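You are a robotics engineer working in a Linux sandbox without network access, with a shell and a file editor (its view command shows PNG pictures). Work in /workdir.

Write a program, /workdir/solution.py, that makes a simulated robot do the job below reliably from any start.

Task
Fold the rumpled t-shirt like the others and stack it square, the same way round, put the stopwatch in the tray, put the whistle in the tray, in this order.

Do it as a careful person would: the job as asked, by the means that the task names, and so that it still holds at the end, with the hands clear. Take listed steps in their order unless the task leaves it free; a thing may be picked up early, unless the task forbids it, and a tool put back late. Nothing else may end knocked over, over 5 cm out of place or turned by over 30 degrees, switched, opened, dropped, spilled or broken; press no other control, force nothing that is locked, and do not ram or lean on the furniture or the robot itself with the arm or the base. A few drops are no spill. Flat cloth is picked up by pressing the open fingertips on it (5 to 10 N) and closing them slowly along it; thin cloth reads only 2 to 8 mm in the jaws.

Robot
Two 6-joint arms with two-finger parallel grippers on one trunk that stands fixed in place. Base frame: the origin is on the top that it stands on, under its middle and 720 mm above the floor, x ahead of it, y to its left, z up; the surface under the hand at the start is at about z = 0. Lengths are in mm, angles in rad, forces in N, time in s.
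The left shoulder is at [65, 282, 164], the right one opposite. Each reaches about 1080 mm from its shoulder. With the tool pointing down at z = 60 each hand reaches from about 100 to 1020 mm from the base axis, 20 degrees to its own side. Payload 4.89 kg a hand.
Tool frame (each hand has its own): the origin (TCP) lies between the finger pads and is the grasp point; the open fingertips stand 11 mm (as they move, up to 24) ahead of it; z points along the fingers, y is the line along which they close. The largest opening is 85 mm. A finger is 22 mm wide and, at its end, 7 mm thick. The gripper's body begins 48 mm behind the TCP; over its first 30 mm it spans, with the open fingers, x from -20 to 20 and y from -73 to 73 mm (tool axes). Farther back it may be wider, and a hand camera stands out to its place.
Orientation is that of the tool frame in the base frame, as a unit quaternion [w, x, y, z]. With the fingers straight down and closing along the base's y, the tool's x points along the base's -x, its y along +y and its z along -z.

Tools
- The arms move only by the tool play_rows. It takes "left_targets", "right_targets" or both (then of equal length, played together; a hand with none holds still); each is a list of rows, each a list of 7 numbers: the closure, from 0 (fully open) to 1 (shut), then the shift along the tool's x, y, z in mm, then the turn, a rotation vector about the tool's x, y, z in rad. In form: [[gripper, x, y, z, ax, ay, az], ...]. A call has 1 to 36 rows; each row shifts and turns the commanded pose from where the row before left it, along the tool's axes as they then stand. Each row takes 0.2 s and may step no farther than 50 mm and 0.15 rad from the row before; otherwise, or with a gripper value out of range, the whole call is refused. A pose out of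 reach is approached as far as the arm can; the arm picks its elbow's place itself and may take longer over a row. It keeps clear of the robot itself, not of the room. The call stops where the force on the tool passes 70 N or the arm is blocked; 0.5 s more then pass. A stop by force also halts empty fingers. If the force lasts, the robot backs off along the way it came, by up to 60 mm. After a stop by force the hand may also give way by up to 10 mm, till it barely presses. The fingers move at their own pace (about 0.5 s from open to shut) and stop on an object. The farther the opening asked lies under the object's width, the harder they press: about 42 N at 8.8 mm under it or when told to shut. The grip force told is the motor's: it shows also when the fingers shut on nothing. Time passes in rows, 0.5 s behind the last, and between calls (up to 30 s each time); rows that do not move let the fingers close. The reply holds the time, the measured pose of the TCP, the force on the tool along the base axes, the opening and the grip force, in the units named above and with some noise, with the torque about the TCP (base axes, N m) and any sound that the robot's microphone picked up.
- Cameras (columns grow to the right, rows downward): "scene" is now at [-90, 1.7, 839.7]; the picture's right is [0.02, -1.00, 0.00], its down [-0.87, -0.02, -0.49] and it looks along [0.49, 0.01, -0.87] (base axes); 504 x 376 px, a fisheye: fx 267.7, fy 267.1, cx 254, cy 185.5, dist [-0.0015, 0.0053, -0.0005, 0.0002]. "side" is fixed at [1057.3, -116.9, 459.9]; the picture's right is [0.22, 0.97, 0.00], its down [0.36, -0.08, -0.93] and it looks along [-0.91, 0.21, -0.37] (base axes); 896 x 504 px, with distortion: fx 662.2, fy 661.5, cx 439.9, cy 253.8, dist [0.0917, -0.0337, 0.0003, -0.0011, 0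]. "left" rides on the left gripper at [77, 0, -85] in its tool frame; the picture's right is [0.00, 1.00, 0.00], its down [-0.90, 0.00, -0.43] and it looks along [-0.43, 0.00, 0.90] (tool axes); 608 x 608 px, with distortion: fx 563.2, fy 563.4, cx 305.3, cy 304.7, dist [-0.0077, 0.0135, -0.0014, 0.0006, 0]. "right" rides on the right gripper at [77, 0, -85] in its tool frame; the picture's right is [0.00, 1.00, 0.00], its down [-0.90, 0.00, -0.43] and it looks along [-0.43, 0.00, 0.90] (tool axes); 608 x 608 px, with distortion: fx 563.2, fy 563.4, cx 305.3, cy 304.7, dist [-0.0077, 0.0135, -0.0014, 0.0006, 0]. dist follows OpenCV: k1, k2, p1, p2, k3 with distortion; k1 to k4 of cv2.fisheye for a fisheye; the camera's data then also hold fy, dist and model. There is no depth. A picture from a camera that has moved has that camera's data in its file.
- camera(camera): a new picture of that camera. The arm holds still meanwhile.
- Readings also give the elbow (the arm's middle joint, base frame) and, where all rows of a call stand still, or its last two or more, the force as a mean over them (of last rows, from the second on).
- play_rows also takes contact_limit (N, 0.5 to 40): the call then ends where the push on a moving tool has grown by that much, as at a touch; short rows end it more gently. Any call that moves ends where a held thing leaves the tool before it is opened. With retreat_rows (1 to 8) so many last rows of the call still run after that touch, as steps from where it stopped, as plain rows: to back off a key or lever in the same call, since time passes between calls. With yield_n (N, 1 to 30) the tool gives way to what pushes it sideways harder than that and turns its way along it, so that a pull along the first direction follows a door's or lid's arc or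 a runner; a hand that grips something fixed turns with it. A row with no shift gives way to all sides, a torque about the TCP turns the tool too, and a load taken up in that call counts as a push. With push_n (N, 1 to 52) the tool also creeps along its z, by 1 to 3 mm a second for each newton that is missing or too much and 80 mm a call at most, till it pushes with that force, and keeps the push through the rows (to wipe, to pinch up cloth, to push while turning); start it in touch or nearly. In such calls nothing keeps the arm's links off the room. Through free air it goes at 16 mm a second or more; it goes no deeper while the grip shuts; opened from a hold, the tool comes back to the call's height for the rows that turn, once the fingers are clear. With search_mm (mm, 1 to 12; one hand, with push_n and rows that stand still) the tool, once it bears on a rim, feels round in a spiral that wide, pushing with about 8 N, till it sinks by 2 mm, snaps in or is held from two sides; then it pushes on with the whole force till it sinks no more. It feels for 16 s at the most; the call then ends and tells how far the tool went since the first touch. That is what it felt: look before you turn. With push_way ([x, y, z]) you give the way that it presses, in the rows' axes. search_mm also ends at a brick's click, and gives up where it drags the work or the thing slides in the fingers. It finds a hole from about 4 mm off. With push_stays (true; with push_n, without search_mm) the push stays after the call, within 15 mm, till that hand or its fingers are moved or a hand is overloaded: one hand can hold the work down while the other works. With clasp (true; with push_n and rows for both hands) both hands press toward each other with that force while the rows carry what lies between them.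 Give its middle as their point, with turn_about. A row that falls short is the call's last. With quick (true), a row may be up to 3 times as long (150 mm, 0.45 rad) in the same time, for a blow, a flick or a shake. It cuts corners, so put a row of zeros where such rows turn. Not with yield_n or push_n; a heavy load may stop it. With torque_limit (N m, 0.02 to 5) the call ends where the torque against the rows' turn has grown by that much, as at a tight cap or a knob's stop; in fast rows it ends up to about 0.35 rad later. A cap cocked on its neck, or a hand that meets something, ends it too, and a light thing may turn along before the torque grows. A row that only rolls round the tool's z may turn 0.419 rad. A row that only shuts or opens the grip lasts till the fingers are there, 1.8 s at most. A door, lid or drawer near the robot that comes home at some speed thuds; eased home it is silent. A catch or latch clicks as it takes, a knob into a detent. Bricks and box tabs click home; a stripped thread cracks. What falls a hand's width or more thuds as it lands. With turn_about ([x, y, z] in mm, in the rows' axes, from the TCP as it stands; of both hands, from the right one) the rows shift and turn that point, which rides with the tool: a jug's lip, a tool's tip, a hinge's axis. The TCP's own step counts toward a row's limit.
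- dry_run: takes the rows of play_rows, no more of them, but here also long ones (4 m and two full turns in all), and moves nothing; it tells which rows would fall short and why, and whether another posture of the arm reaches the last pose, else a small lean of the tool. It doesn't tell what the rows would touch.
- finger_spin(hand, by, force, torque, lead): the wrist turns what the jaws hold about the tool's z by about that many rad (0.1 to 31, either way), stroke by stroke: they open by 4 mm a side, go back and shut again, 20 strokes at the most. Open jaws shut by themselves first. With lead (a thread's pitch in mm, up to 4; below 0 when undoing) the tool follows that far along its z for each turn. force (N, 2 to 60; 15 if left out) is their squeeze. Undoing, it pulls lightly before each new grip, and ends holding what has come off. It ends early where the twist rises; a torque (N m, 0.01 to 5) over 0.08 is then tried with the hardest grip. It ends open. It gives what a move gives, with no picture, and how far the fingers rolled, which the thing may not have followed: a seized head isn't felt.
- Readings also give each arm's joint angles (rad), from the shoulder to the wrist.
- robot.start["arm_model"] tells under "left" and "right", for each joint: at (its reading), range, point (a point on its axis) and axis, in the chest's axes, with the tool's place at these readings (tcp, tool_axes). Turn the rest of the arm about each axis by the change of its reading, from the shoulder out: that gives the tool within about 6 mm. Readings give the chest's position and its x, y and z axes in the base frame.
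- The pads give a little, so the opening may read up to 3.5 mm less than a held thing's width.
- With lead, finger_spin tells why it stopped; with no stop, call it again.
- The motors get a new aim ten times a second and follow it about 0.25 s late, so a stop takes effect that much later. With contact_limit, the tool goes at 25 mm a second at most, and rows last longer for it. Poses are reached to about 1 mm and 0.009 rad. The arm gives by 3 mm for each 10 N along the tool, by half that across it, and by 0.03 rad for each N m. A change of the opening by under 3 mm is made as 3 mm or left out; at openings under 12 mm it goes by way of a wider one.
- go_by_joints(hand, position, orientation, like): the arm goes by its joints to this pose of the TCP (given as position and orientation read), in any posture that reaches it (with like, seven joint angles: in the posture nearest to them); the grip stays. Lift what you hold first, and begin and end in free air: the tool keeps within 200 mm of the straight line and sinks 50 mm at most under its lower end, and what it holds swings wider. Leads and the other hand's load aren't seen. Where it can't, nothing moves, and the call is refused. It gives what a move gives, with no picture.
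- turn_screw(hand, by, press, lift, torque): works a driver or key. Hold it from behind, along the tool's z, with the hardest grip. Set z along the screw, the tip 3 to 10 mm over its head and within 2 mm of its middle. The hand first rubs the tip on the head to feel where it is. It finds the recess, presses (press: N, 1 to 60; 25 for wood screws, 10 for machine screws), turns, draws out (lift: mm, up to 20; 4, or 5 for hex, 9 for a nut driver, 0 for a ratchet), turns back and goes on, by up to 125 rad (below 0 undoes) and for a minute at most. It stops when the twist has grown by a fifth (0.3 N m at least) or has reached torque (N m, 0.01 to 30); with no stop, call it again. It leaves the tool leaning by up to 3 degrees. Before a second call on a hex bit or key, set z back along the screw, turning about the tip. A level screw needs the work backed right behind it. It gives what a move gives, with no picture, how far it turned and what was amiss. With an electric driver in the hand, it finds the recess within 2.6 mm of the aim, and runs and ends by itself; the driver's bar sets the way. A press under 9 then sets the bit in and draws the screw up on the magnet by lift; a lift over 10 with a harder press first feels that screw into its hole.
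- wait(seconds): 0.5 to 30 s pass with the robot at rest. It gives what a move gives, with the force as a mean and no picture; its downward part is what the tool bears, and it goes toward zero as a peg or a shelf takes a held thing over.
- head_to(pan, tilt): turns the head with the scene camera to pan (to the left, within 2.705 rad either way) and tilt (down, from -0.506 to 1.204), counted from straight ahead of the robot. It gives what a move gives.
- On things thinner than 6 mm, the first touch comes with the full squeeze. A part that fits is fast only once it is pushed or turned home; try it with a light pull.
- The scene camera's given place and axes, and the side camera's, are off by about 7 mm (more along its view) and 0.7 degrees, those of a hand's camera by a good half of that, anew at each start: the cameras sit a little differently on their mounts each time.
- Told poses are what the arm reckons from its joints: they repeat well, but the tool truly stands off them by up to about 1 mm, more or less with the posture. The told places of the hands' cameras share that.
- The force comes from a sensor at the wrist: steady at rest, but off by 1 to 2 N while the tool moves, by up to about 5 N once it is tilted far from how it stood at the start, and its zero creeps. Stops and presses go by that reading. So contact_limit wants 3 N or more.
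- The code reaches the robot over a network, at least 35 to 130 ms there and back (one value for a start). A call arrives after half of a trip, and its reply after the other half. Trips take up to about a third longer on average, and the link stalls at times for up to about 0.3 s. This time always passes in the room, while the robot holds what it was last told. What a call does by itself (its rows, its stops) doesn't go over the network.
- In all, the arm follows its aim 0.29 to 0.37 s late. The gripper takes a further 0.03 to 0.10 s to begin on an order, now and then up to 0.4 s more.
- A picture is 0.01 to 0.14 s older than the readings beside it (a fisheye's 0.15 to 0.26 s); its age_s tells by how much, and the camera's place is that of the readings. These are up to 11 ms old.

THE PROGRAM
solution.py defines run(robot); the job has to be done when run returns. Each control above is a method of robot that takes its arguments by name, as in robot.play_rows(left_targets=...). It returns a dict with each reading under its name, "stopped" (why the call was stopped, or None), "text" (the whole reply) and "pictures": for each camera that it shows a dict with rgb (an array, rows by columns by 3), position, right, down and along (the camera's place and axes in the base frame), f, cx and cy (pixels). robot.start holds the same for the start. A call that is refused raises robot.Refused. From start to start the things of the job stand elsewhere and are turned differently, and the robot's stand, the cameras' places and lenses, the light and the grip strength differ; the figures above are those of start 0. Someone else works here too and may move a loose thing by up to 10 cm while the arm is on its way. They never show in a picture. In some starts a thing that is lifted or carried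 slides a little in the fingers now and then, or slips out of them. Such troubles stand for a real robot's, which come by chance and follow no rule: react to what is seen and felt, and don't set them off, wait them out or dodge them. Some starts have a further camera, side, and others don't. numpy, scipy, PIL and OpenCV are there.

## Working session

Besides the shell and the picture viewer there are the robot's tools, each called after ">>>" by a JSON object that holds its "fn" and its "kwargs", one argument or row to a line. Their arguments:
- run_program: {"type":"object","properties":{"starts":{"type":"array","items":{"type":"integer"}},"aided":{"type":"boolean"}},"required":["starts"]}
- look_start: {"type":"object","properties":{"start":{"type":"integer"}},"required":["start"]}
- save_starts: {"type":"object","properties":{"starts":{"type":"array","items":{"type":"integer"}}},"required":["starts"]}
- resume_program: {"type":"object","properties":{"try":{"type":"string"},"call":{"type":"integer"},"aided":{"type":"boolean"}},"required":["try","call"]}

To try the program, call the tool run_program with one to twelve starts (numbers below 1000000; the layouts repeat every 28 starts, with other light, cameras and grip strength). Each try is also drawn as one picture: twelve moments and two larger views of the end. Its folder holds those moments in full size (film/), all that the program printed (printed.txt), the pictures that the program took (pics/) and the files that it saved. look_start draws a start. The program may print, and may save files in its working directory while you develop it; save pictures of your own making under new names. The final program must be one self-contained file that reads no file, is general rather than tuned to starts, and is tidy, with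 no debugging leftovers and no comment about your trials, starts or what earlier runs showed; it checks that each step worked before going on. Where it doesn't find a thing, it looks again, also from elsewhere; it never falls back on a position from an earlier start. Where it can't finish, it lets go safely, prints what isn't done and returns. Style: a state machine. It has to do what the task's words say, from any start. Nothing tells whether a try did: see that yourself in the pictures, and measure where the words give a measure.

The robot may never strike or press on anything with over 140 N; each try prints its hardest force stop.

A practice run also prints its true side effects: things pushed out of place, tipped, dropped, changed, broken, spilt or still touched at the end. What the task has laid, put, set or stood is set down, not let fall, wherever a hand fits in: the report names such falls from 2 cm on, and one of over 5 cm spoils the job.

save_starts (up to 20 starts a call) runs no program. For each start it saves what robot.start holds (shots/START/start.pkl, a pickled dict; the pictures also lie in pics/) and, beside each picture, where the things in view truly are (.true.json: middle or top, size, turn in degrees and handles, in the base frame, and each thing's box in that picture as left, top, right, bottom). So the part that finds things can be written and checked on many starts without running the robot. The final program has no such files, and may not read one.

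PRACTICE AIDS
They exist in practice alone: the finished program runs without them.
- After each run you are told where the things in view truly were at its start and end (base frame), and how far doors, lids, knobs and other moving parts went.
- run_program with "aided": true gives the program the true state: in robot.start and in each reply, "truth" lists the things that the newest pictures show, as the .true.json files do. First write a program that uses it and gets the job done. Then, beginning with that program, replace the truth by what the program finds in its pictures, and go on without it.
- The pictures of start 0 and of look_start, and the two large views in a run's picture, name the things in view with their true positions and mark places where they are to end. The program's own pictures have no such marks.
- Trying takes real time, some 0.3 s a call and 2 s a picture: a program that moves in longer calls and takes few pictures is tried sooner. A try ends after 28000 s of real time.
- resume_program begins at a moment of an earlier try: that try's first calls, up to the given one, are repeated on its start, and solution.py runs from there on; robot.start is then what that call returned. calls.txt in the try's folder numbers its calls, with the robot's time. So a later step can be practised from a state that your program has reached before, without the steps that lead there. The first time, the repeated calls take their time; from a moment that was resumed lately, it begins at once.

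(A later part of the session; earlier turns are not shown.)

```bash
cd /workdir && cat src/p2_arms.py src/p3_vision.py
```

```text
# ---------------------------------------------------------------- moving the arms

ROW_SHIFT, ROW_TURN, ROWS_A_CALL = 48.0, 0.145, 36
TRAVEL_HEIGHT = 135.0


def blend(start, end, share):
    """The aim (place, frame, gap) that lies this share of the way between two aims."""
    turn = Rotation.from_rotvec(turn_between(start[1], end[1]) * share).as_matrix()
    return start[0] + (end[0] - start[0]) * share, start[1] @ turn, start[2] + (end[2] - start[2]) * share


def rows_needed(start, end, speed=ROW_SHIFT):
    return max(norm(end[0] - start[0]) / speed, norm(turn_between(start[1], end[1])) / ROW_TURN)


class Arms:
    """Turns poses in the base frame into rows, and keeps the newest readings."""

    def __init__(self, robot):
        self.robot = robot
        self.reading = robot.start
        self.aim = {hand: (*self.pose(hand), min(WIDE, self.opening(hand))) for hand in HANDS}

    def pose(self, hand):
        w, x, y, z = self.reading[hand + "_orientation"]
        return np.array(self.reading[hand + "_position"], float), Rotation.from_quat([x, y, z, w]).as_matrix()

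    def posture(self, hand):
        return Postures(hand, *self.pose(hand))

    def opening(self, hand):
        return self.reading[hand + "_opening"]

    def force(self, hand):
        return np.array(self.reading[hand + "_contact_force"], float)

    def rolls(self):
        return {hand: self.posture(hand).joints[0, 5] for hand in HANDS}

    def play(self, steps, **options):
        """Plays one row for each step {hand: aim}. Tells whether a touch that was asked for ended them."""
        for first in range(0, len(steps), ROWS_A_CALL):
            rows = {hand: [] for hand in steps[0]}
            for step in steps[first:first + ROWS_A_CALL]:
                for hand, (place, frame, gap) in step.items():
                    here, axes, _ = self.aim[hand]
                    row = [np.clip(1 - gap / WIDE, 0, 1), *(place - here) @ axes, *turn_between(axes, frame)]
                    rows[hand].append([float(value) for value in row])
                    self.aim[hand] = place, frame, gap
            try:
                self.reading = self.robot.play_rows(**{hand + "_targets": rows[hand] for hand in rows}, **options)
                trouble = self.reading["stopped"]
            except self.robot.Refused as refusal:
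                trouble = f"refused: {refusal}"
            note("  rows", len(steps), "t", self.reading["time"], *[x for h in rows for x in ("|", h[0], np.round(self.pose(h)[0]), self.force(h), self.opening(h))], *[s for s in self.reading["text"].split("\n") if "short by" in s or "sound" in s])  #DEV
            if not trouble and max(norm(self.aim[hand][0] - self.pose(hand)[0]) for hand in rows) > 15:
                trouble = "an arm fell short"
            if trouble:
                note("  TROUBLE", trouble)  #DEV
                self.aim.update({hand: (*self.pose(hand), self.aim[hand][2]) for hand in rows})
                if "contact_limit" in options and "left the tool" not in trouble:
                    return True
                raise Setback(trouble)
        return False

    def trace(self, legs, speed=ROW_SHIFT, rounded=False):
        """Steps along the legs {hand: (place, frame[, gap])}; if `rounded`, at an even pace through their ends."""
        corners = [{hand: self.aim[hand] for hand in HANDS if any(hand in leg for leg in legs)}]
        times = [0.0]
        for leg in legs:
            last = corners[-1]
            corners.append({hand: (*leg.get(hand, aim), aim[2])[:3] for hand, aim in last.items()})
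            rows = max(1e-3, *(rows_needed(last[hand], corners[-1][hand], speed) for hand in last))
            times.append(times[-1] + (rows if rounded else math.ceil(rows)))
        steps = []
        for moment in np.linspace(0, times[-1], math.ceil(times[-1]) + 1)[1:]:
            k = min(np.searchsorted(times, moment - 1e-9), len(legs))
            share = (moment - times[k - 1]) / (times[k] - times[k - 1])
            steps.append({hand: blend(corners[k - 1][hand], corners[k][hand], share) for hand in corners[0]})
        return steps

    def move(self, *legs, speed=ROW_SHIFT, **options):
        return self.play(self.trace(legs, speed), **options)

    def carry(self, legs, speed=42.0, sway=5):
        """Moves hanging cloth: the pace changes over `sway` rows, one swing of it, so that it hangs still."""
        steps = self.trace(legs, speed, rounded=True)
        padded = [{hand: self.aim[hand] for hand in steps[0]}] * (sway - 1) + steps + steps[-1:] * (sway - 1)
        eased = [{} for _ in range(len(steps) + sway - 1)]
        for (k, step), hand in itertools.product(enumerate(eased), steps[0]):
            places, frames, gaps = zip(*(near[hand] for near in padded[k:k + sway]))
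            step[hand] = np.mean(places, 0), Rotation.from_matrix(np.array(frames)).mean().as_matrix(), gaps[-1]
        self.play(eased)

    def shifted(self, hands, shift=(0, 0, 0), gap=None):
        """A leg that shifts these hands from their aims, and sets their gap if one is given."""
        return {hand: (self.aim[hand][0] + shift, self.aim[hand][1], self.aim[hand][2] if gap is None else gap)
                for hand in hands}

    def courses(self, hand, goal):
        """Runs of aims, one for each row, that take a hand to a goal: the direct one first, then ever wider detours."""
        start, rest = self.aim[hand], self.resting_aims(hand)[-1]
        leaving, arriving = swung_out(hand, start), swung_out(hand, goal)
        for between in ([], [leaving, arriving], [rest], [leaving, rest, arriving]):
            stops = [start, *between, goal]
            legs = [{hand: (*aim[:2], goal[2])} for ends in zip(stops, stops[1:]) for aim in arc(hand, *ends)]
            yield [start] + [step[hand] for step in self.trace(legs, rounded=True)]

    def travel(self, goals, alone=False):
        """Takes hands through free air to their goals {hand: aim}. Unless they go `alone`, the other may make way."""
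        choices = [list(self.courses(hand, goals.get(hand, self.aim[hand]))) if hand in goals or not alone
                   else [[self.aim[hand]]] for hand in HANDS]
        routes = []
        for courses in sorted(itertools.product(*choices), key=lambda both: sum(map(len, both))):
            routes.append(interleave(*courses))
            if routes[-1][1] > -3:
                break
        steps, spare = max(routes, key=lambda route: route[1])
        if len(routes) > 1: note("  routes", np.round([r[1] for r in routes]), len(steps))  #DEV
        if spare < -25:
            raise Setback("no free way for the arms")
        self.play(steps)

    def resting_aims(self, hand):
        """Aims for an idle hand, ever farther out to its side."""
        roll = np.clip(self.rolls()[hand], -2.2, 2.2)
        return [(*pose_of_joints(hand, (swing, -0.05, 1.85, 1.8, math.pi / 2, roll)), self.aim[hand][2])
                for swing in (0.55, 0.3, 0.05, -0.2, -0.45, -0.7)]

    def rest(self, step):
        self.travel({hand: self.resting_aims(hand)[step] for hand in HANDS})

    def out_of_the_way(self, hand, poses, points=None):
        """An aim for this hand that is clear of the other at its poses, and of that one's view of the points."""
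        aims = [self.aim[hand]] + self.resting_aims(hand)
        idle = postures_at(hand, aims)
        spare = idle.gaps(postures_at(OTHER[hand], poses)).min(1)
        if points is not None:
            rays = np.stack(np.broadcast_arrays(poses[0][0] + poses[0][1] @ CAMERA_PLACE, points), 1)
            spare = np.minimum(spare, (distances(idle.links[:, 3:], rays) - LINK_RADII[3:, None]).min((1, 2)) - 40)
        return aims[np.argmax(np.minimum(spare, 25))]

    def send(self, hand, aim, later=(), points=None):
        """Takes one hand to an aim, with the other out of its way there and at its later poses."""
        self.travel({hand: aim, OTHER[hand]: self.out_of_the_way(OTHER[hand], [aim, *later], points)})


def interleave(left, right):
    """Steps that take both arms along their courses, each waiting where the other must pass, and the mm to spare."""
    first, second = (postures_at(hand, aims) for hand, aims in zip(HANDS, (left, right)))
    spare = np.minimum(np.minimum(first.gaps(second), second.gaps(first).T), np.minimum.outer(first.spare, second.spare) + 10)
    totals = np.pad(1 + crowding(spare), (1, 0), constant_values=np.inf)
    totals[0, 0] = 0
    for i, j in np.ndindex(spare.shape):
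        totals[i + 1, j + 1] += min(totals[i, j], totals[i, j + 1], totals[i + 1, j])
    path = [(len(left) - 1, len(right) - 1)]
    while path[0] != (0, 0):
        i, j = path[0]
        path.insert(0, min([(i - 1, j - 1), (i - 1, j), (i, j - 1)], key=lambda cell: totals[cell[0] + 1, cell[1] + 1]))
    least = min(spare[cell] for cell in path) - min(0, spare[0, 0], spare[-1, -1])
    return [{"left": left[i], "right": right[j]} for i, j in path[1:]], least


def postures_at(hand, aims):
    return Postures(hand, [aim[0] for aim in aims], [aim[1] for aim in aims])


def swung_out(hand, aim):
    joints = postures_at(hand, [aim]).joints[0]
    joints[0] -= np.clip(joints[0] + 0.35, 0, 0.45)
    place, frame = pose_of_joints(hand, joints)
    return at_height(place, max(place[2], TRAVEL_HEIGHT)), frame, aim[2]


def arc(hand, start, end, count=16):
    """Aims from one aim to another with the joints turning evenly, lifted to the travel height on the way."""
    first, last = (Postures(hand, aim[0], aim[1]).joints[0] for aim in (start, end))
    length = norm((end[0] - start[0])[:2])
    aims = []
    for share in np.linspace(0, 1, count + 1)[1:-1]:
        place, frame = pose_of_joints(hand, first + (last - first) * share)
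        clear = min(TRAVEL_HEIGHT, start[0][2] + 2 * length * share, end[0][2] + 2 * length * (1 - share))
        place[2] = max(place[2], clear)
        aims.append((place, frame, end[2]))
    return aims + [end]


# ---------------------------------------------------------------- seeing

WOOD = np.array([160.0, 125.0, 85.0])


class Picture:
    """A picture with its camera model and the parts of the robot that may stand in its view."""

    def __init__(self, camera, data, arms):
        self.rgb = np.asarray(data["rgb"])
        self.eye = np.array(data["position"], float)
        self.axes = np.array([data["right"], data["down"], data["along"]], float)
        self.focal = np.array([data["f"], data.get("fy", data["f"])], float)
        self.middle = np.array([data["cx"], data["cy"]], float)
        self.fisheye = data.get("model") == "fisheye"
        self.dist = np.append(np.ravel(data.get("dist", [])), np.zeros(5))
        self.gap = arms.opening(camera) if camera in HANDS else None
        parts = [([0 * UP, 20 * UP], 50.0), ([0 * UP, 330 * UP], 27.0)]
        for hand in HANDS:
            posture = arms.posture(hand)
            parts += list(zip(posture.links[0], LINK_RADII + 12))[:6 if hand == camera else 9]
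            if hand != camera:
                parts.append(([posture.links[0, 7, 1], posture.places[0]], 70.0))
        self.parts, self.radii = (np.array(values) for values in zip(*parts))

    def project(self, points):
        """The pixels of the points, and whether they are in the picture."""
        local = (points - self.eye) @ self.axes.T
        x, y = (np.clip(local[..., i] / np.maximum(local[..., 2], 1e-3), -4, 4) for i in (0, 1))
        r2, k = x * x + y * y + 1e-12, self.dist
        if self.fisheye:
            t = np.arctan(np.sqrt(r2))
            scale = t * (1 + k[0] * t**2 + k[1] * t**4 + k[2] * t**6 + k[3] * t**8) / np.sqrt(r2)
            bent, inside = (x * scale, y * scale), t < 1.0
        else:
            scale = 1 + k[0] * r2 + k[1] * r2**2 + k[4] * r2**3
            bent = (x * scale + 2 * k[2] * x * y + k[3] * (r2 + 2 * x * x),
                    y * scale + 2 * k[3] * x * y + k[2] * (r2 + 2 * y * y))
            inside = r2 < 0.8
        if self.gap is not None:
            inside &= in_hand_picture(x, y) if self.gap > WIDE - 5 else y < 0.08
        pixels = np.stack(bent, -1) * self.focal + self.middle
        inside &= ((pixels > 1) & (pixels < np.array(self.rgb.shape[1::-1]) - 2)).all(-1)
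        return pixels.astype(np.float32), inside

    def unblocked(self, points):
        rays = np.stack(np.broadcast_arrays(self.eye, points.reshape(-1, 3)), 1)
        return (distances(self.parts, rays, 12) > self.radii[:, None]).all(0).reshape(points.shape[:-1])


def morph(mask, operation, size):
    kernel = cv2.getStructuringElement(cv2.MORPH_ELLIPSE, (int(size) | 1,) * 2)
    return cv2.morphologyEx(mask.astype(np.uint8), operation, kernel) > 0


class TopView:
    """Pictures laid onto a level plane; columns run along the base's x and rows along its y."""

    def __init__(self, low, high, step, z):
        self.low, self.step = np.array(low, float), step
        self.grid = at_height(np.stack(np.meshgrid(*(np.arange(a, b, step) for a, b in zip(low, high))), -1), z)
        self.rgb = np.zeros(self.grid.shape, np.float32)
        self.seen = np.zeros(self.grid.shape[:2], bool)
        self.pictures = []

    @property
    def eyes(self):
        return [picture.eye for picture in self.pictures]

    def at_level(self, z):
        """The same pictures laid onto another plane."""
        top = TopView(self.low, self.grid[-1, -1, :2], self.step, z)
        for picture in self.pictures:
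            top.add(picture)
        return top

    def add(self, picture):
        """Fills what is still unseen from a picture, its colours balanced on the table's wood."""
        pixels, inside = picture.project(self.grid)
        free = picture.unblocked(self.grid[2::4, 2::4]).astype(np.float32)
        inside &= cv2.resize(free, inside.shape[::-1]) > 0.5
        rgb = cv2.remap(cv2.GaussianBlur(picture.rgb, (0, 0), 0.6), pixels, None, cv2.INTER_LINEAR).astype(np.float32)
        r, g, b = cv2.split(rgb)
        wood = inside & (r > g) & (g > 0.6 * r) & (b > 0.5 * g) & (b < 0.9 * g) & (r > 50)
        if wood.sum() > 200:
            gain = WOOD / np.median(rgb[wood], 0)
            rgb *= np.sqrt(gain * gain.mean())
        fresh = inside & ~self.seen
        self.rgb[fresh] = rgb[fresh]
        self.seen |= inside
        self.pictures.append(picture)
        return self

    def world(self, cells):
        return self.low + np.asarray(cells, float) * self.step

    def cells(self, points):
        return np.round((np.asarray(points)[..., :2] - self.low) / self.step).astype(np.int32)

    def sample(self, mask, points):
        cells = np.clip(self.cells(points), 0, np.array(mask.shape[::-1]) - 1)
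        return mask[cells[..., 1], cells[..., 0]]

    def inside(self, polygon):
        return cv2.fillPoly(np.zeros(self.seen.shape, np.uint8), [self.cells(polygon)], 1) > 0

    def distance_to(self, mask):
        return cv2.distanceTransform((~mask).astype(np.uint8), cv2.DIST_L2, 3).astype(float) * self.step

    def blue(self):
        r, g, b = cv2.split(self.rgb)
        core = morph((b > 1.7 * r + 3) & (b > 1.3 * g), cv2.MORPH_OPEN, 3)
        near = self.distance_to(core)
        return self.seen & ((b > 0.92 * r) & (near < 15) | (b > 0.7 * r) & (self.distance_to(near > 40) > 36))

    def yellow(self):
        r, g, b = cv2.split(self.rgb)
        return (b < 0.36 * g) & (g > 0.55 * r) & (g < 1.1 * r) & (r > 45)

    def red(self):
        r, g, b = cv2.split(self.rgb)
        return self.seen & (r > 2.1 * g) & (r > 2.1 * b) & (r - g > 30)

    def grey(self):
        r, _, b = cv2.split(self.rgb)
        return self.seen & (r - b < 42) & ((r < 1.65 * b + 8) | (r < 60)) & (self.distance_to(self.blue()) > 10)

    def blobs(self, mask, least, bridge=8):
        """The patches of a mask that cover at least so many square mm, the largest first."""
        joined = morph(mask, cv2.MORPH_CLOSE, bridge / self.step + 1).astype(np.uint8)
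        contours, _ = cv2.findContours(joined, cv2.RETR_EXTERNAL, cv2.CHAIN_APPROX_NONE)
        large = [contour for contour in contours if cv2.contourArea(contour) * self.step**2 >= least]
        return sorted((Blob(self, contour) for contour in large), key=lambda blob: -blob.area)


class Blob:
    """A patch in a top view, with the smallest rectangle around it."""

    def __init__(self, top, contour):
        self.top = top
        self.outline = top.world(contour[:, 0])
        self.mask = top.inside(self.outline)
        self.points = top.grid[self.mask][:, :2]
        self.area = len(self.points) * top.step**2
        centre, sides, angle = cv2.minAreaRect(self.outline.astype(np.float32))
        self.centre = np.array(centre)
        self.width, self.length = np.sort(sides) + top.step
        self.angle = angle if sides[0] > sides[1] else angle + 90
        self.fill = self.area / (self.width * self.length)

    def cut_off(self):
        """The points of the outline beyond which nothing was seen."""
        unseen = np.pad(~self.top.seen[1:-1, 1:-1], 1, constant_values=True)
        return self.outline[self.top.sample(morph(unseen, cv2.MORPH_DILATE, 5), self.outline)]

    def printed(self):
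        r, _, b = cv2.split(self.top.rgb)
        return morph(self.mask, cv2.MORPH_ERODE, 5) & (r > 0.65 * b) & (r > 75)

    def creases(self):
        """The share of the plain cloth that lies in the shade of a wrinkle."""
        plain = (self.top.distance_to(~self.mask | self.printed()) > 12).astype(np.float32)
        near, wide = (cv2.GaussianBlur(self.top.rgb[..., 2] * plain, (0, 0), size / self.top.step)
                      / (cv2.GaussianBlur(plain, (0, 0), size / self.top.step) + 1e-6) for size in (2.5, 16))
        return np.mean((near < 0.88 * wide)[plain > 0])

    def tip(self, near, outward, within=90):
        """A place to pinch just inside the corner that sticks out farthest that way, near a point."""
        apart = norm(self.points - near)
        points = self.points[apart < apart.min() + within]
        return points[norm(points - points[np.argmax(points @ outward)]) < 28].mean(0)

    def edge(self, start, outward, reach=200):
        """Where a line from a point inside leaves the patch."""
        line = start + np.arange(reach)[:, None] * outward
        inside = np.flatnonzero(self.top.sample(self.mask, line))
        return line[inside[-1]] if len(inside) else line[0]


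def find_table_edge(top):
    """The x of the first sharp line that runs across the view."""
    shade = np.log(top.rgb + 5)
    change = np.abs(shade[:, 4:] - shade[:, :-4]).sum(-1)
    contrast = np.ma.median(np.ma.array(change, mask=~(top.seen[:, 4:] & top.seen[:, :-4])), 0).filled(0)
    if contrast.max() < 0.3:
        return None
    first = np.argmax(contrast > min(0.5, 0.7 * contrast.max()))
    return top.low[0] + (first + np.argmax(contrast[first:first + 6]) + 2) * top.step


def tray_mismatch(top, tray):
    """The share of a view that belies a tray at this place."""
    expected = top.inside(rectangle(tray.centre, tray.angle, tray.length, tray.width))
    wrong = top.yellow() & (top.distance_to(expected) > 9) | (top.distance_to(top.yellow()) > 9) & (top.distance_to(~expected) > 9)
    return (wrong & top.seen & ~top.grey() & ~top.red()).sum() / max(1, top.seen.sum())


def find_tray(top):
    return next((blob for blob in top.blobs(top.yellow(), 7000, 14)
                 if 100 < blob.length < 215 and 70 < blob.width < 165 and blob.fill > 0.6), None)


def find_whistle(top):
    red = top.red() & (top.distance_to(top.blue()) > 10)
    return next((blob for blob in top.blobs(red, 200) if 25 < blob.length < 80 and blob.width < 50), None)


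def find_stopwatch(top):
    """A small black case with a paler display, on a bright ground."""
    solid = morph(morph(top.grey(), cv2.MORPH_CLOSE, 7 / top.step), cv2.MORPH_OPEN, 14 / top.step)
    red = top.rgb[..., 0]
    fitting = []
    for blob in top.blobs(solid, 1300):
        if 42 < blob.length < 95 and 33 < blob.width < 72 and blob.fill > 0.65:
            case, display = np.percentile(red[blob.mask], (15, 90))
            ground = np.percentile(top.sample(red * ~solid, blob.centre + 1.6 * (blob.outline - blob.centre)), 35)
            if case < 0.68 * ground and display > 1.4 * case and ground > 95:
                fitting.append(blob)
    return min(fitting, default=None,
               key=lambda blob: abs(blob.length - 62) + abs(blob.width - 48) + len(blob.cut_off()) * top.step)


Logo = namedtuple("Logo", "centre angle")


def find_logo(blob):
    """The middle of the gear on a shirt's chest and the heading from it to the text below, or None."""
    top = blob.top
    r, _, b = cv2.split(top.rgb)
    printed = blob.printed()
    white = (printed & (r < 1.45 * b)).astype(np.float32)
    radii = norm(np.stack(np.meshgrid(*[np.arange(-(48 // top.step), 48 // top.step + 1) * top.step] * 2), -1))
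    gear, beyond = (radii > 21) & (radii < 32), (radii > 39) & (radii < 48)
    likeness = cv2.filter2D(white, -1, gear / gear.sum() - beyond / beyond.sum())
    if likeness.max() < 0.45:
        return None
    centre = top.grid[likeness > 0.9 * likeness.max()][:, :2].mean(0)
    offsets = top.grid[printed][:, :2] - centre
    text = offsets[(norm(offsets) > 44) & (norm(offsets) < 90)]
    if len(text) * top.step**2 < 250 or norm(text.mean(0)) < 25:
        return None
    return Logo(centre, heading(text.mean(0)))


def find_pile(top):
    """The pile of folded shirts, its angle set to the heading from the collars to the print on the chest."""
    for blob in top.blobs(top.blue(), 30000):
        chest = top.grid[blob.printed()][:, :2]
        if len(chest) * top.step**2 > 2200 and blob.fill > 0.72 and blob.length < 320:
            toward = heading(chest.mean(0) - blob.centre)
            blob.angle = toward + wrap(blob.angle - toward, 90)
            return blob
    return None
```

```bash
cd /workdir && cat src/p4_shirt.py src/p5_skills.py
```

```text
# ---------------------------------------------------------------- the shirt's pattern

# Pattern points are (down from the collar's tips, to the left of the middle line).
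HALF_PATTERN = [(12, 0), (10, 32), (0, 57), (13, 72), (49, 158), (126, 268), (214, 209), (208, 172), (482, 170), (482, 0)]
PATTERN = np.array(HALF_PATTERN + [(v, -u) for v, u in HALF_PATTERN[-2:0:-1]], np.float32)
SHIRT_LENGTH, HALF_BODY, SHIRT_AREA = 482.0, 171.0, cv2.contourArea(PATTERN)
GEAR, SLEEVE = np.array([145.0, 0.0]), np.array([126.0, 268.0])
FOLD = 98.0
PILE_TOP, PILE_LENGTH, PILE_WIDTH = 41.0, 244.0, 215.0


def resample(outline, spacing):
    """Evenly spaced points on a closed outline, and its outward normals there."""
    if cv2.contourArea(outline.astype(np.float32), True) < 0:
        outline = outline[::-1]
    closed = np.vstack([outline, outline[:1]])
    run = np.append(0, np.cumsum(norm(np.diff(closed, axis=0))))
    points = np.stack([np.interp(np.arange(0, run[-1], spacing), run, column) for column in closed.T], 1)
    along = np.roll(points, -1, 0) - np.roll(points, 1, 0)
    return points, along[:, ::-1] * [1, -1] / (norm(along)[:, None] + 1e-9)


RIM, RIM_NORMALS = resample(PATTERN, 4)
RIM_TREE = cKDTree(np.hstack([RIM, 20 * RIM_NORMALS]))


class Placement(namedtuple("Placement", "origin angle")):
    """Where the pattern lies: the middle between the collar's tips, and the heading to the hem."""

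    @property
    def axes(self):
        return np.array([unit(self.angle), unit(self.angle + 90)])

    def world(self, points):
        return self.origin + np.asarray(points) @ self.axes

    def pattern(self, points):
        return (np.asarray(points) - self.origin) @ self.axes.T

    @staticmethod
    def putting(point, place, angle):
        return Placement(place - Placement(0, angle).world(point), angle)


class Shirt:
    """The loose shirt as seen from above, with the pattern fitted to those parts of it that lie flat."""

    def __init__(self, blob):
        self.blob = blob
        self.logo = find_logo(blob)
        self.rim, self.normals = resample(blob.outline, 7)
        if self.logo:
            starts = [Placement.putting(GEAR, self.logo.centre, self.logo.angle)]
        else:
            starts = [Placement.putting(middle, blob.points.mean(0), angle) for angle in range(0, 360, 20)
                      for middle in ((230, 0), (180, 50), (180, -50), (260, 70), (260, -70))]
        spreads = (20, 15, 12, 10, 8, 8) if self.logo else (60, 45, 35, 25, 20, 15, 12, 10, 8, 8)
        self.placement = max((self.fitted(start, spreads) for start in starts), key=self.agreement)
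        self.match = self.agreement(self.placement)

    def nearest(self, placement):
        local = placement.pattern(self.rim)
        return local, *RIM_TREE.query(np.hstack([local, 20 * self.normals @ placement.axes.T]))

    def fitted(self, placement, spreads, around=None):
        """The placement drawn onto the outline; with `around`, mainly onto its part near that pattern point."""
        for spread in spreads:
            local, apart, index = self.nearest(placement)
            goals, normals, weights = RIM[index], RIM_NORMALS[index], np.exp(-0.5 * (apart / (spread + 5))**2)
            if self.logo:
                local = np.vstack([local, placement.pattern([self.logo.centre] * 2)])
                goals, normals = np.vstack([goals, GEAR, GEAR]), np.vstack([normals, np.eye(2)])
                weights = np.append(weights, [15, 15])
            pivot = GEAR if around is None else np.array(around)
            if around is not None:
                weights = weights * np.exp(-0.5 * (norm(goals - pivot) / 110)**2)
            arm = (local - pivot) / 100
            slopes = np.column_stack([normals, arm[:, 0] * normals[:, 1] - arm[:, 1] * normals[:, 0]])
            step = np.linalg.solve(slopes.T * weights @ slopes + np.eye(3), slopes.T * weights @ dot(local - goals, normals))
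            placement = Placement.putting(pivot, placement.world(pivot + step[:2]), placement.angle + math.degrees(step[2] / 100))
        return placement

    def agreement(self, placement):
        """The share of the pattern's outline that the shirt's follows, less what sticks out of it."""
        local, apart, _ = self.nearest(placement)
        outside = sum(cv2.pointPolygonTest(PATTERN, tuple(point), True) < -25 for point in local)
        return (np.exp(-0.5 * (apart / 14)**2).sum() - outside) * 7 / (4 * len(RIM))

    def near(self, point):
        return self.fitted(self.placement, (25, 18, 12, 8, 8), point)

    def place(self, point):
        return self.near(point).world(point)

    def flatness(self, point, radius=80):
        """The share of the pattern's outline around a point that the shirt's follows."""
        wanted = self.near(point).world(RIM[norm(RIM - point) < radius])
        return np.mean(cKDTree(self.rim).query(wanted)[0] < 11)

    def end_of_line(self, across, at_hem, inset=15):
        """A place to pinch, just inside the shoulder or the hem, so far to the left of the middle line."""
        local = self.near((440 if at_hem else 60, across))
        outward = local.axes[0] * (1 if at_hem else -1)
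        return self.blob.edge(local.world((380 if at_hem else 120, across)), outward, 120) - inset * outward


    def edges(self):
        """For each edge to hang the shirt by: how doubtful it is, two places to pinch, and the way to lay it."""
        hidden = 1 - self.blob.area / SHIRT_AREA
        turned = 0 if self.logo else 180
        shoulders, hems, doubts = {}, {}, {}
        for side in (1, -1):
            corner = self.placement.world((SHIRT_LENGTH, side * HALF_BODY))
            hems[side] = self.blob.tip(corner, unit(self.placement.angle + side * 35))
            by_sleeve = hidden > 0.25 and norm(hems[side] - corner) > 70 and self.flatness((100, side * 220), 50) > 0.6
            shoulders[side] = self.end_of_line(side * (190 if by_sleeve else 140), False)
            doubts[side] = [40 * (1 - self.flatness((down, side * across), 70))
                            for down, across in ((49, 158), (126, 268), (330, HALF_BODY), (SHIRT_LENGTH, HALF_BODY))]
        note("  doubts", {k: np.round(v).tolist() for k, v in doubts.items()})  #DEV
        for side in (1, -1):
            yield sum(doubts[side]), [shoulders[side], hems[side]], self.placement.angle + 90 * side + turned
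        yield sum(doubts[1][:2] + doubts[-1][:2]) + (-40 if VAR["top"] and hidden > 0.25 else 60), list(shoulders.values()), self.placement.angle + 180 + turned
        yield sum(doubts[1][2:] + doubts[-1][2:]) + 60, list(hems.values()), self.placement.angle + turned

    def can_be_tucked(self, side, least_share):
        """Whether the shirt lies chest up and open enough, and flat at both ends of this side's fold line."""
        parts = (((10, 30), 70), ((45, 140), 60), ((330, HALF_BODY), 90), ((SHIRT_LENGTH, 95), 70))
        flat = [self.flatness((down, side * across), radius) for (down, across), radius in parts]
        length = norm(self.end_of_line(side * FOLD, False, 0) - self.end_of_line(side * FOLD, True, 0))
        note("  flat", side, np.array(flat), "length", length, "share", self.blob.area / SHIRT_AREA, "creases", self.blob.creases())  #DEV
        return self.logo and min(flat) > 0.75 and length > SHIRT_LENGTH - 45 and self.blob.area > least_share * SHIRT_AREA

    def strip(self):
        """The middle of the shirt with both sides tucked under, and its heading to the hem."""
        angle = self.logo.angle if self.logo else self.blob.angle
        return Placement(self.blob.centre, angle + wrap(self.blob.angle - angle, 180))

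    def width_at(self, down):
        along = self.strip().pattern(self.blob.points)[:, 0]
        return np.maximum(0, 1 - np.abs(along - down) / 25).sum() * self.blob.top.step**2 / 25

    def is_strip(self, leeway):
        """Whether the shirt is an even strip of its full length, with the print in the middle."""
        if not self.logo:
            return False
        widths = np.array([self.width_at(down) for down in (-170, -85, 0, 100, 200)])
        aside = self.strip().pattern(self.logo.centre)[1]
        note("  strip", widths, "aside", aside, "length", self.blob.length, "fill", self.blob.fill, "creases", self.blob.creases())  #DEV
        return (self.blob.length > SHIRT_LENGTH - 15 - leeway and abs(aside) < 12 + leeway
                and widths[:3].min() > 185 - leeway and self.blob.width < 228 + leeway)


def is_neat_stack(top, pile):
    """Whether the shirt on top lies chest up, square and within the pile's edges."""
    blob = next((blob for blob in top.blobs(top.blue(), 30000) if top.sample(blob.mask, pile.origin)), None)
    logo = blob and find_logo(blob)
    if not logo:
        return False
    overhang = (np.abs(pile.pattern(blob.outline)) - (PILE_LENGTH / 2, PILE_WIDTH / 2)).max()
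    off = np.abs(pile.pattern(logo.centre) + (PILE_LENGTH / 2, 0) - GEAR).max()
    note("  STACK", pile.pattern(blob.outline).min(0), pile.pattern(blob.outline).max(0), "logo", pile.pattern(logo.centre), wrap(logo.angle - pile.angle), "fill", blob.fill, "creases", blob.creases())  #DEV
    return overhang < 22 and off < 20 and abs(wrap(logo.angle - pile.angle)) < 10

# ---------------------------------------------------------------- looking and handling

TABLE_LOW, TABLE_HIGH = np.array([-70.0, -800.0]), np.array([860.0, 800.0])
LANE_START, LANE_LIMIT = 275.0, 700.0


def pair(centre, z, ahead, span, pitch=0.0, weight=1.0):
    """A station for two hands abreast, the first on the left as seen toward `ahead`."""
    aside = unit(ahead + 90) * span / 2
    return Station(at_height([centre + aside, centre - aside], z), ahead, pitch, weight)


def and_off(stations):
    """The stations, and two more that take the fingers on past the last one and up."""
    tips, ahead, pitch, _ = stations[-1]
    return stations + [Station(tips + at_height(30 * unit(ahead), z), ahead, pitch, weight)
                       for z, weight in ((16, 1), (64, 0.2))]


def abreast(points, toward):
    """The middle of two points, the heading square to their line that is nearest to `toward`, and their span."""
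    line = points[0] - points[1]
    return np.mean(points, 0), toward + wrap(heading(line) + 90 - toward, 180), norm(line)


class Laying(namedtuple("Laying", "end ahead depth span pitch", defaults=(0.0,))):
    """Cloth that hangs `depth` below two hands is laid down behind them while they go `ahead` to `end`."""

    def lifting(self, points, toward):
        """Stations from a pinch at two points to where the laying begins."""
        centre, start, apart = abreast(points, toward)
        shift, turn = self.end - (self.depth + 20) * unit(self.ahead) - centre, wrap(self.ahead - start)
        return [pair(centre, 0, start, apart, 0, UPRIGHT)] + [
            pair(centre + shift * share, (self.depth + 40) * rise, start + turn * share,
                 apart + (self.span - apart) * rise, 0, 0.3)
            for share, rise in ((0.15, 0.3), (0.45, 0.65), (0.75, 0.9), (1, 1))]

    def lowering(self):
        course = ((self.depth + 10, 0.3), (self.depth / 2, 0.5), (22, 2), (0, 4))
        return and_off([pair(self.end - back * unit(self.ahead), max(back, 8), self.ahead, self.span, self.pitch, weight)
                        for back, weight in course])


class Senses:
    """Takes the cameras where they can see, and finds things with them."""

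    def __init__(self, robot, arms):
        self.robot, self.arms = robot, arms
        self.table_edge = None
        self.count = 0  #DEV

    def picture(self, camera):
        reply = self.robot.camera(camera=camera)
        self.count += 1  #DEV
        self.truth = reply.get("truth")  #DEV
        note("  picture", self.count, camera)  #DEV
        pickle.dump({"vars": vars(Picture(camera, reply["pictures"][camera], self.arms)), "truth": self.truth}, open(f"p{self.count:03d}_{STATE[0]}_{camera}.pkl", "wb"))  #DEV
        return Picture(camera, reply["pictures"][camera], self.arms)

    def peek(self):  #DEV
        self.picture("side" if "side" in self.robot.start["pictures"] else "scene")  #DEV
#DEV
    def overview(self):
        """The table as the head sees it."""
        pan, tilt = self.arms.reading["head pan, tilt"]
        if abs(pan) > 0.05 or abs(tilt - 1.1) > 0.05:
            self.arms.reading = self.robot.head_to(pan=0.0, tilt=1.1)
        picture = self.picture("scene")
        self.table_edge = self.table_edge or find_table_edge(TopView((450, -600), (TABLE_HIGH[0], 600), 3.0, 0).add(picture))
        if self.table_edge is None:
            raise Setback("the table's edge wasn't found")
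        return TopView(TABLE_LOW, (self.table_edge + 10, TABLE_HIGH[1]), 3.0, 15).add(picture)

    def view(self, points, z, top=None, hands=HANDS):
        """A top view of the plane around the points by a hand's camera, or one more picture added to `top`."""
        points = at_height(points, z)
        other = self.arms.posture(OTHER[hands[0]]) if len(hands) == 1 else None
        plans = {hand: plan_view(hand, points, self.arms.posture(hand), top.eyes if top else (), other) for hand in hands}
        hand = min(hands, key=lambda name: plans[name][1])
        if len(hands) == 1:
            self.arms.travel({hand: (*plans[hand][0], WIDE)}, alone=True)
        else:
            self.arms.send(hand, (*plans[hand][0], WIDE), points=points)
        low, high = points.min(0)[:2], points.max(0)[:2]
        margin, step = (150, 1.0) if (high - low).max() < 240 else (300, 2.0)
        return (top or TopView(low - margin, high + margin, step, z)).add(self.picture(hand))

    def sightings(self, finder, z, hint, side):
        """Places where a thing may be: where it last was, where the head sees it, where a hand's camera does."""
        if hint is not None:
            yield hint
        for arms_aside in (False, True):
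            if arms_aside:
                self.arms.rest(3)
            thing = finder(self.overview())
            if thing:
                yield thing.centre
        for x, y in ((380, 480), (330, 180), (220, -30), (200, 280), (220, 640), (500, 200), (430, -250), (430, -600)):
            thing = finder(self.view(rectangle((x, y * side), 0, 330, 380), z))
            if thing:
                yield thing.centre

    def locate(self, name, finder, size, z, hint=None, side=1):
        """A thing as seen whole and from close by."""
        for place in self.sightings(finder, z, hint, side):
            top = None
            for _ in range(3):
                top = self.view(rectangle(place, 0, size, size), z, top)
                thing = finder(top)
                if thing is None or thing.centre[0] > self.table_edge:
                    break
                near = norm(thing.centre - place) < 60
                if near and len(thing.cut_off()) < 0.08 * len(thing.outline):
                    note("  found", name, thing.centre, thing.angle, thing.length, thing.width)  #DEV
                    return thing
                place, top = thing.centre, top if near else None
        raise Setback(f"the {name} wasn't found")


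class Cloth:
    """Pinching, stretching and letting go of cloth."""

    def __init__(self, arms):
        self.arms = arms

    def plan(self, stations, holding=None):
        way = plan_way(stations, self.arms.rolls(), holding or {})  #DEV
        note("  plan", way.grips, "spare", float(way.spare), "cost", way.cost)  #DEV
        return way  #DEV
        return plan_way(stations, self.arms.rolls(), holding or {})

    def pinch(self, way, station, gap, only=None):
        """Presses the open fingertips on the cloth at the way's first station and closes them along it."""
        arms = self.arms
        if way.spare < -20:
            raise Setback("the arms have no room to take the shirt there")
        tips = {hand: np.array(tip) for (hand, _), tip in zip(way.grips, station.tips) if only in (None, hand)}
        frames = {hand: way.poses[0][hand][1] for hand in tips}

        def at(height, width):
            return {hand: (tool_place(tips[hand] + height * UP, frames[hand], width), frames[hand], width) for hand in tips}

        if len(way.grips) == 1:
            (hand, aim), = at(85, gap).items()
            arms.send(hand, aim, [poses[hand] for poses in way.poses])
        else:
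            arms.travel(at(60, gap), alone=bool(only))
        unloaded = {hand: arms.force(hand)[2] for hand in tips}
        arms.move(at(20, gap), at(8, gap), at(3, gap), at(0, gap))
        for _ in range(4):
            missing = {hand: 7.5 - arms.force(hand)[2] + unloaded[hand] for hand in tips}
            if max(map(abs, missing.values())) < 3:
                break
            tips = {hand: tips[hand] - np.clip(0.35 * missing[hand], -8, 3) * UP for hand in tips}
            arms.move(at(0, gap))
        arms.move(*(at(0.3 * k, gap * (1 - k / 5)) for k in range(1, 5)), at(2.3, 0), at(3.4, 0), at(2.3, 0), at(3.4, 0))
        self.check_hold(tips)

    def check_hold(self, hands):
        if min(self.arms.opening(hand) for hand in hands) < 0.8:
            raise Setback("a hand has no cloth in it")

    def carry(self, poses, **pace):
        self.arms.carry(poses, **pace)
        self.check_hold(poses[0])

    def stretch(self, way, laying, most):
        """Draws the hands apart till the cloth between them begins to pull; gives the laying with that span."""
        hands, apart = [hand for hand, _ in way.grips], at_height(unit(laying.ahead + 90), 0)
        span, pulls = laying.span, []
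        while True:
            pulls.append((self.arms.force(hands[1]) - self.arms.force(hands[0])) @ apart / 2)
            if span + 10 > most or pulls[-1] > min(3.2, np.median([0.8] + pulls[:-1]) + 1.4):
                note("  stretch", span, np.array(pulls))  #DEV
                return laying._replace(span=span - np.clip(3 * (pulls[-1] - 1.5), 0, 25))
            self.arms.move({**self.arms.shifted(hands[:1], 10 * apart), **self.arms.shifted(hands[1:], -10 * apart)})
            self.check_hold(hands)
            span += 20

    def lay(self, way, laying):
        way = self.plan(laying.lowering(), dict(enumerate(way.grips)))
        self.carry(way.poses[:-2], speed=36, sway=3)
        self.release(way)

    def release(self, way):
        """Opens a little and draws the fingers off the cloth, through the way's last two stations."""
        laid, off, up = ({hand: (*pose, 26.0) for hand, pose in poses.items()} for poses in way.poses[-3:])
        self.arms.move(*({hand: blend(laid[hand], off[hand], share) for hand in laid} for share in (0.15, 0.3)), off, up)


Item = namedtuple("Item", "name finder height width length")
ITEMS = (Item("stopwatch", find_stopwatch, 20.0, 46.0, 64.0), Item("whistle", find_whistle, 18.0, 20.0, 45.0))
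TRAY_LENGTH, TRAY_WIDTH, TRAY_RIM, TRAY_FLOOR = 160.0, 115.0, 30.0, 4.0
GRIP_HEIGHT = 3.0
Move = namedtuple("Move", "hand frame turn spot cost")


def plan_move(thing, tray, spots, postures):
    """The hand and tool frame to take a thing with, and the turn and spot to set it in the tray with."""
    moves = []
    leans = np.array([0.0, -12, 12, -24, 24, -36, 36])
    for hand, flipped, half_turns, spot in itertools.product(postures, (0, 1), (0, 1), spots):
        turn = wrap(tray.angle - thing.angle + 180 * half_turns)
        costs, rolls = (leans / 15)**2 + abs(turn) / 90 + norm(spot - thing.centre) / 300, []
        for share, z in ((0, 130), (0, GRIP_HEIGHT), (0.5, 50), (1, TRAY_FLOOR), (1, 130)):
            frames = finger_frames(thing.angle + 90 + turn * share, leans, 0, flipped)
            tips = at_height(thing.centre + (spot - thing.centre) * share, z)
            there = Postures(hand, tool_place(tips, frames, 30), frames)
            costs = costs + crowding(there.spare - 15) + crossing(hand, tips) / 2
            rolls.append(there.joints[:, 5])
        costs += 500 * (np.abs(np.diff(rolls, axis=0)).max(0) > 2.6) + 0.3 * np.abs(rolls[0] - postures[hand].joints[0, 5])
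        frame = finger_frames(thing.angle + 90, leans[np.argmin(costs)], 0, flipped)
        moves.append(Move(hand, frame, turn, spot, costs.min()))
    return min(moves, key=lambda move: move.cost)
```

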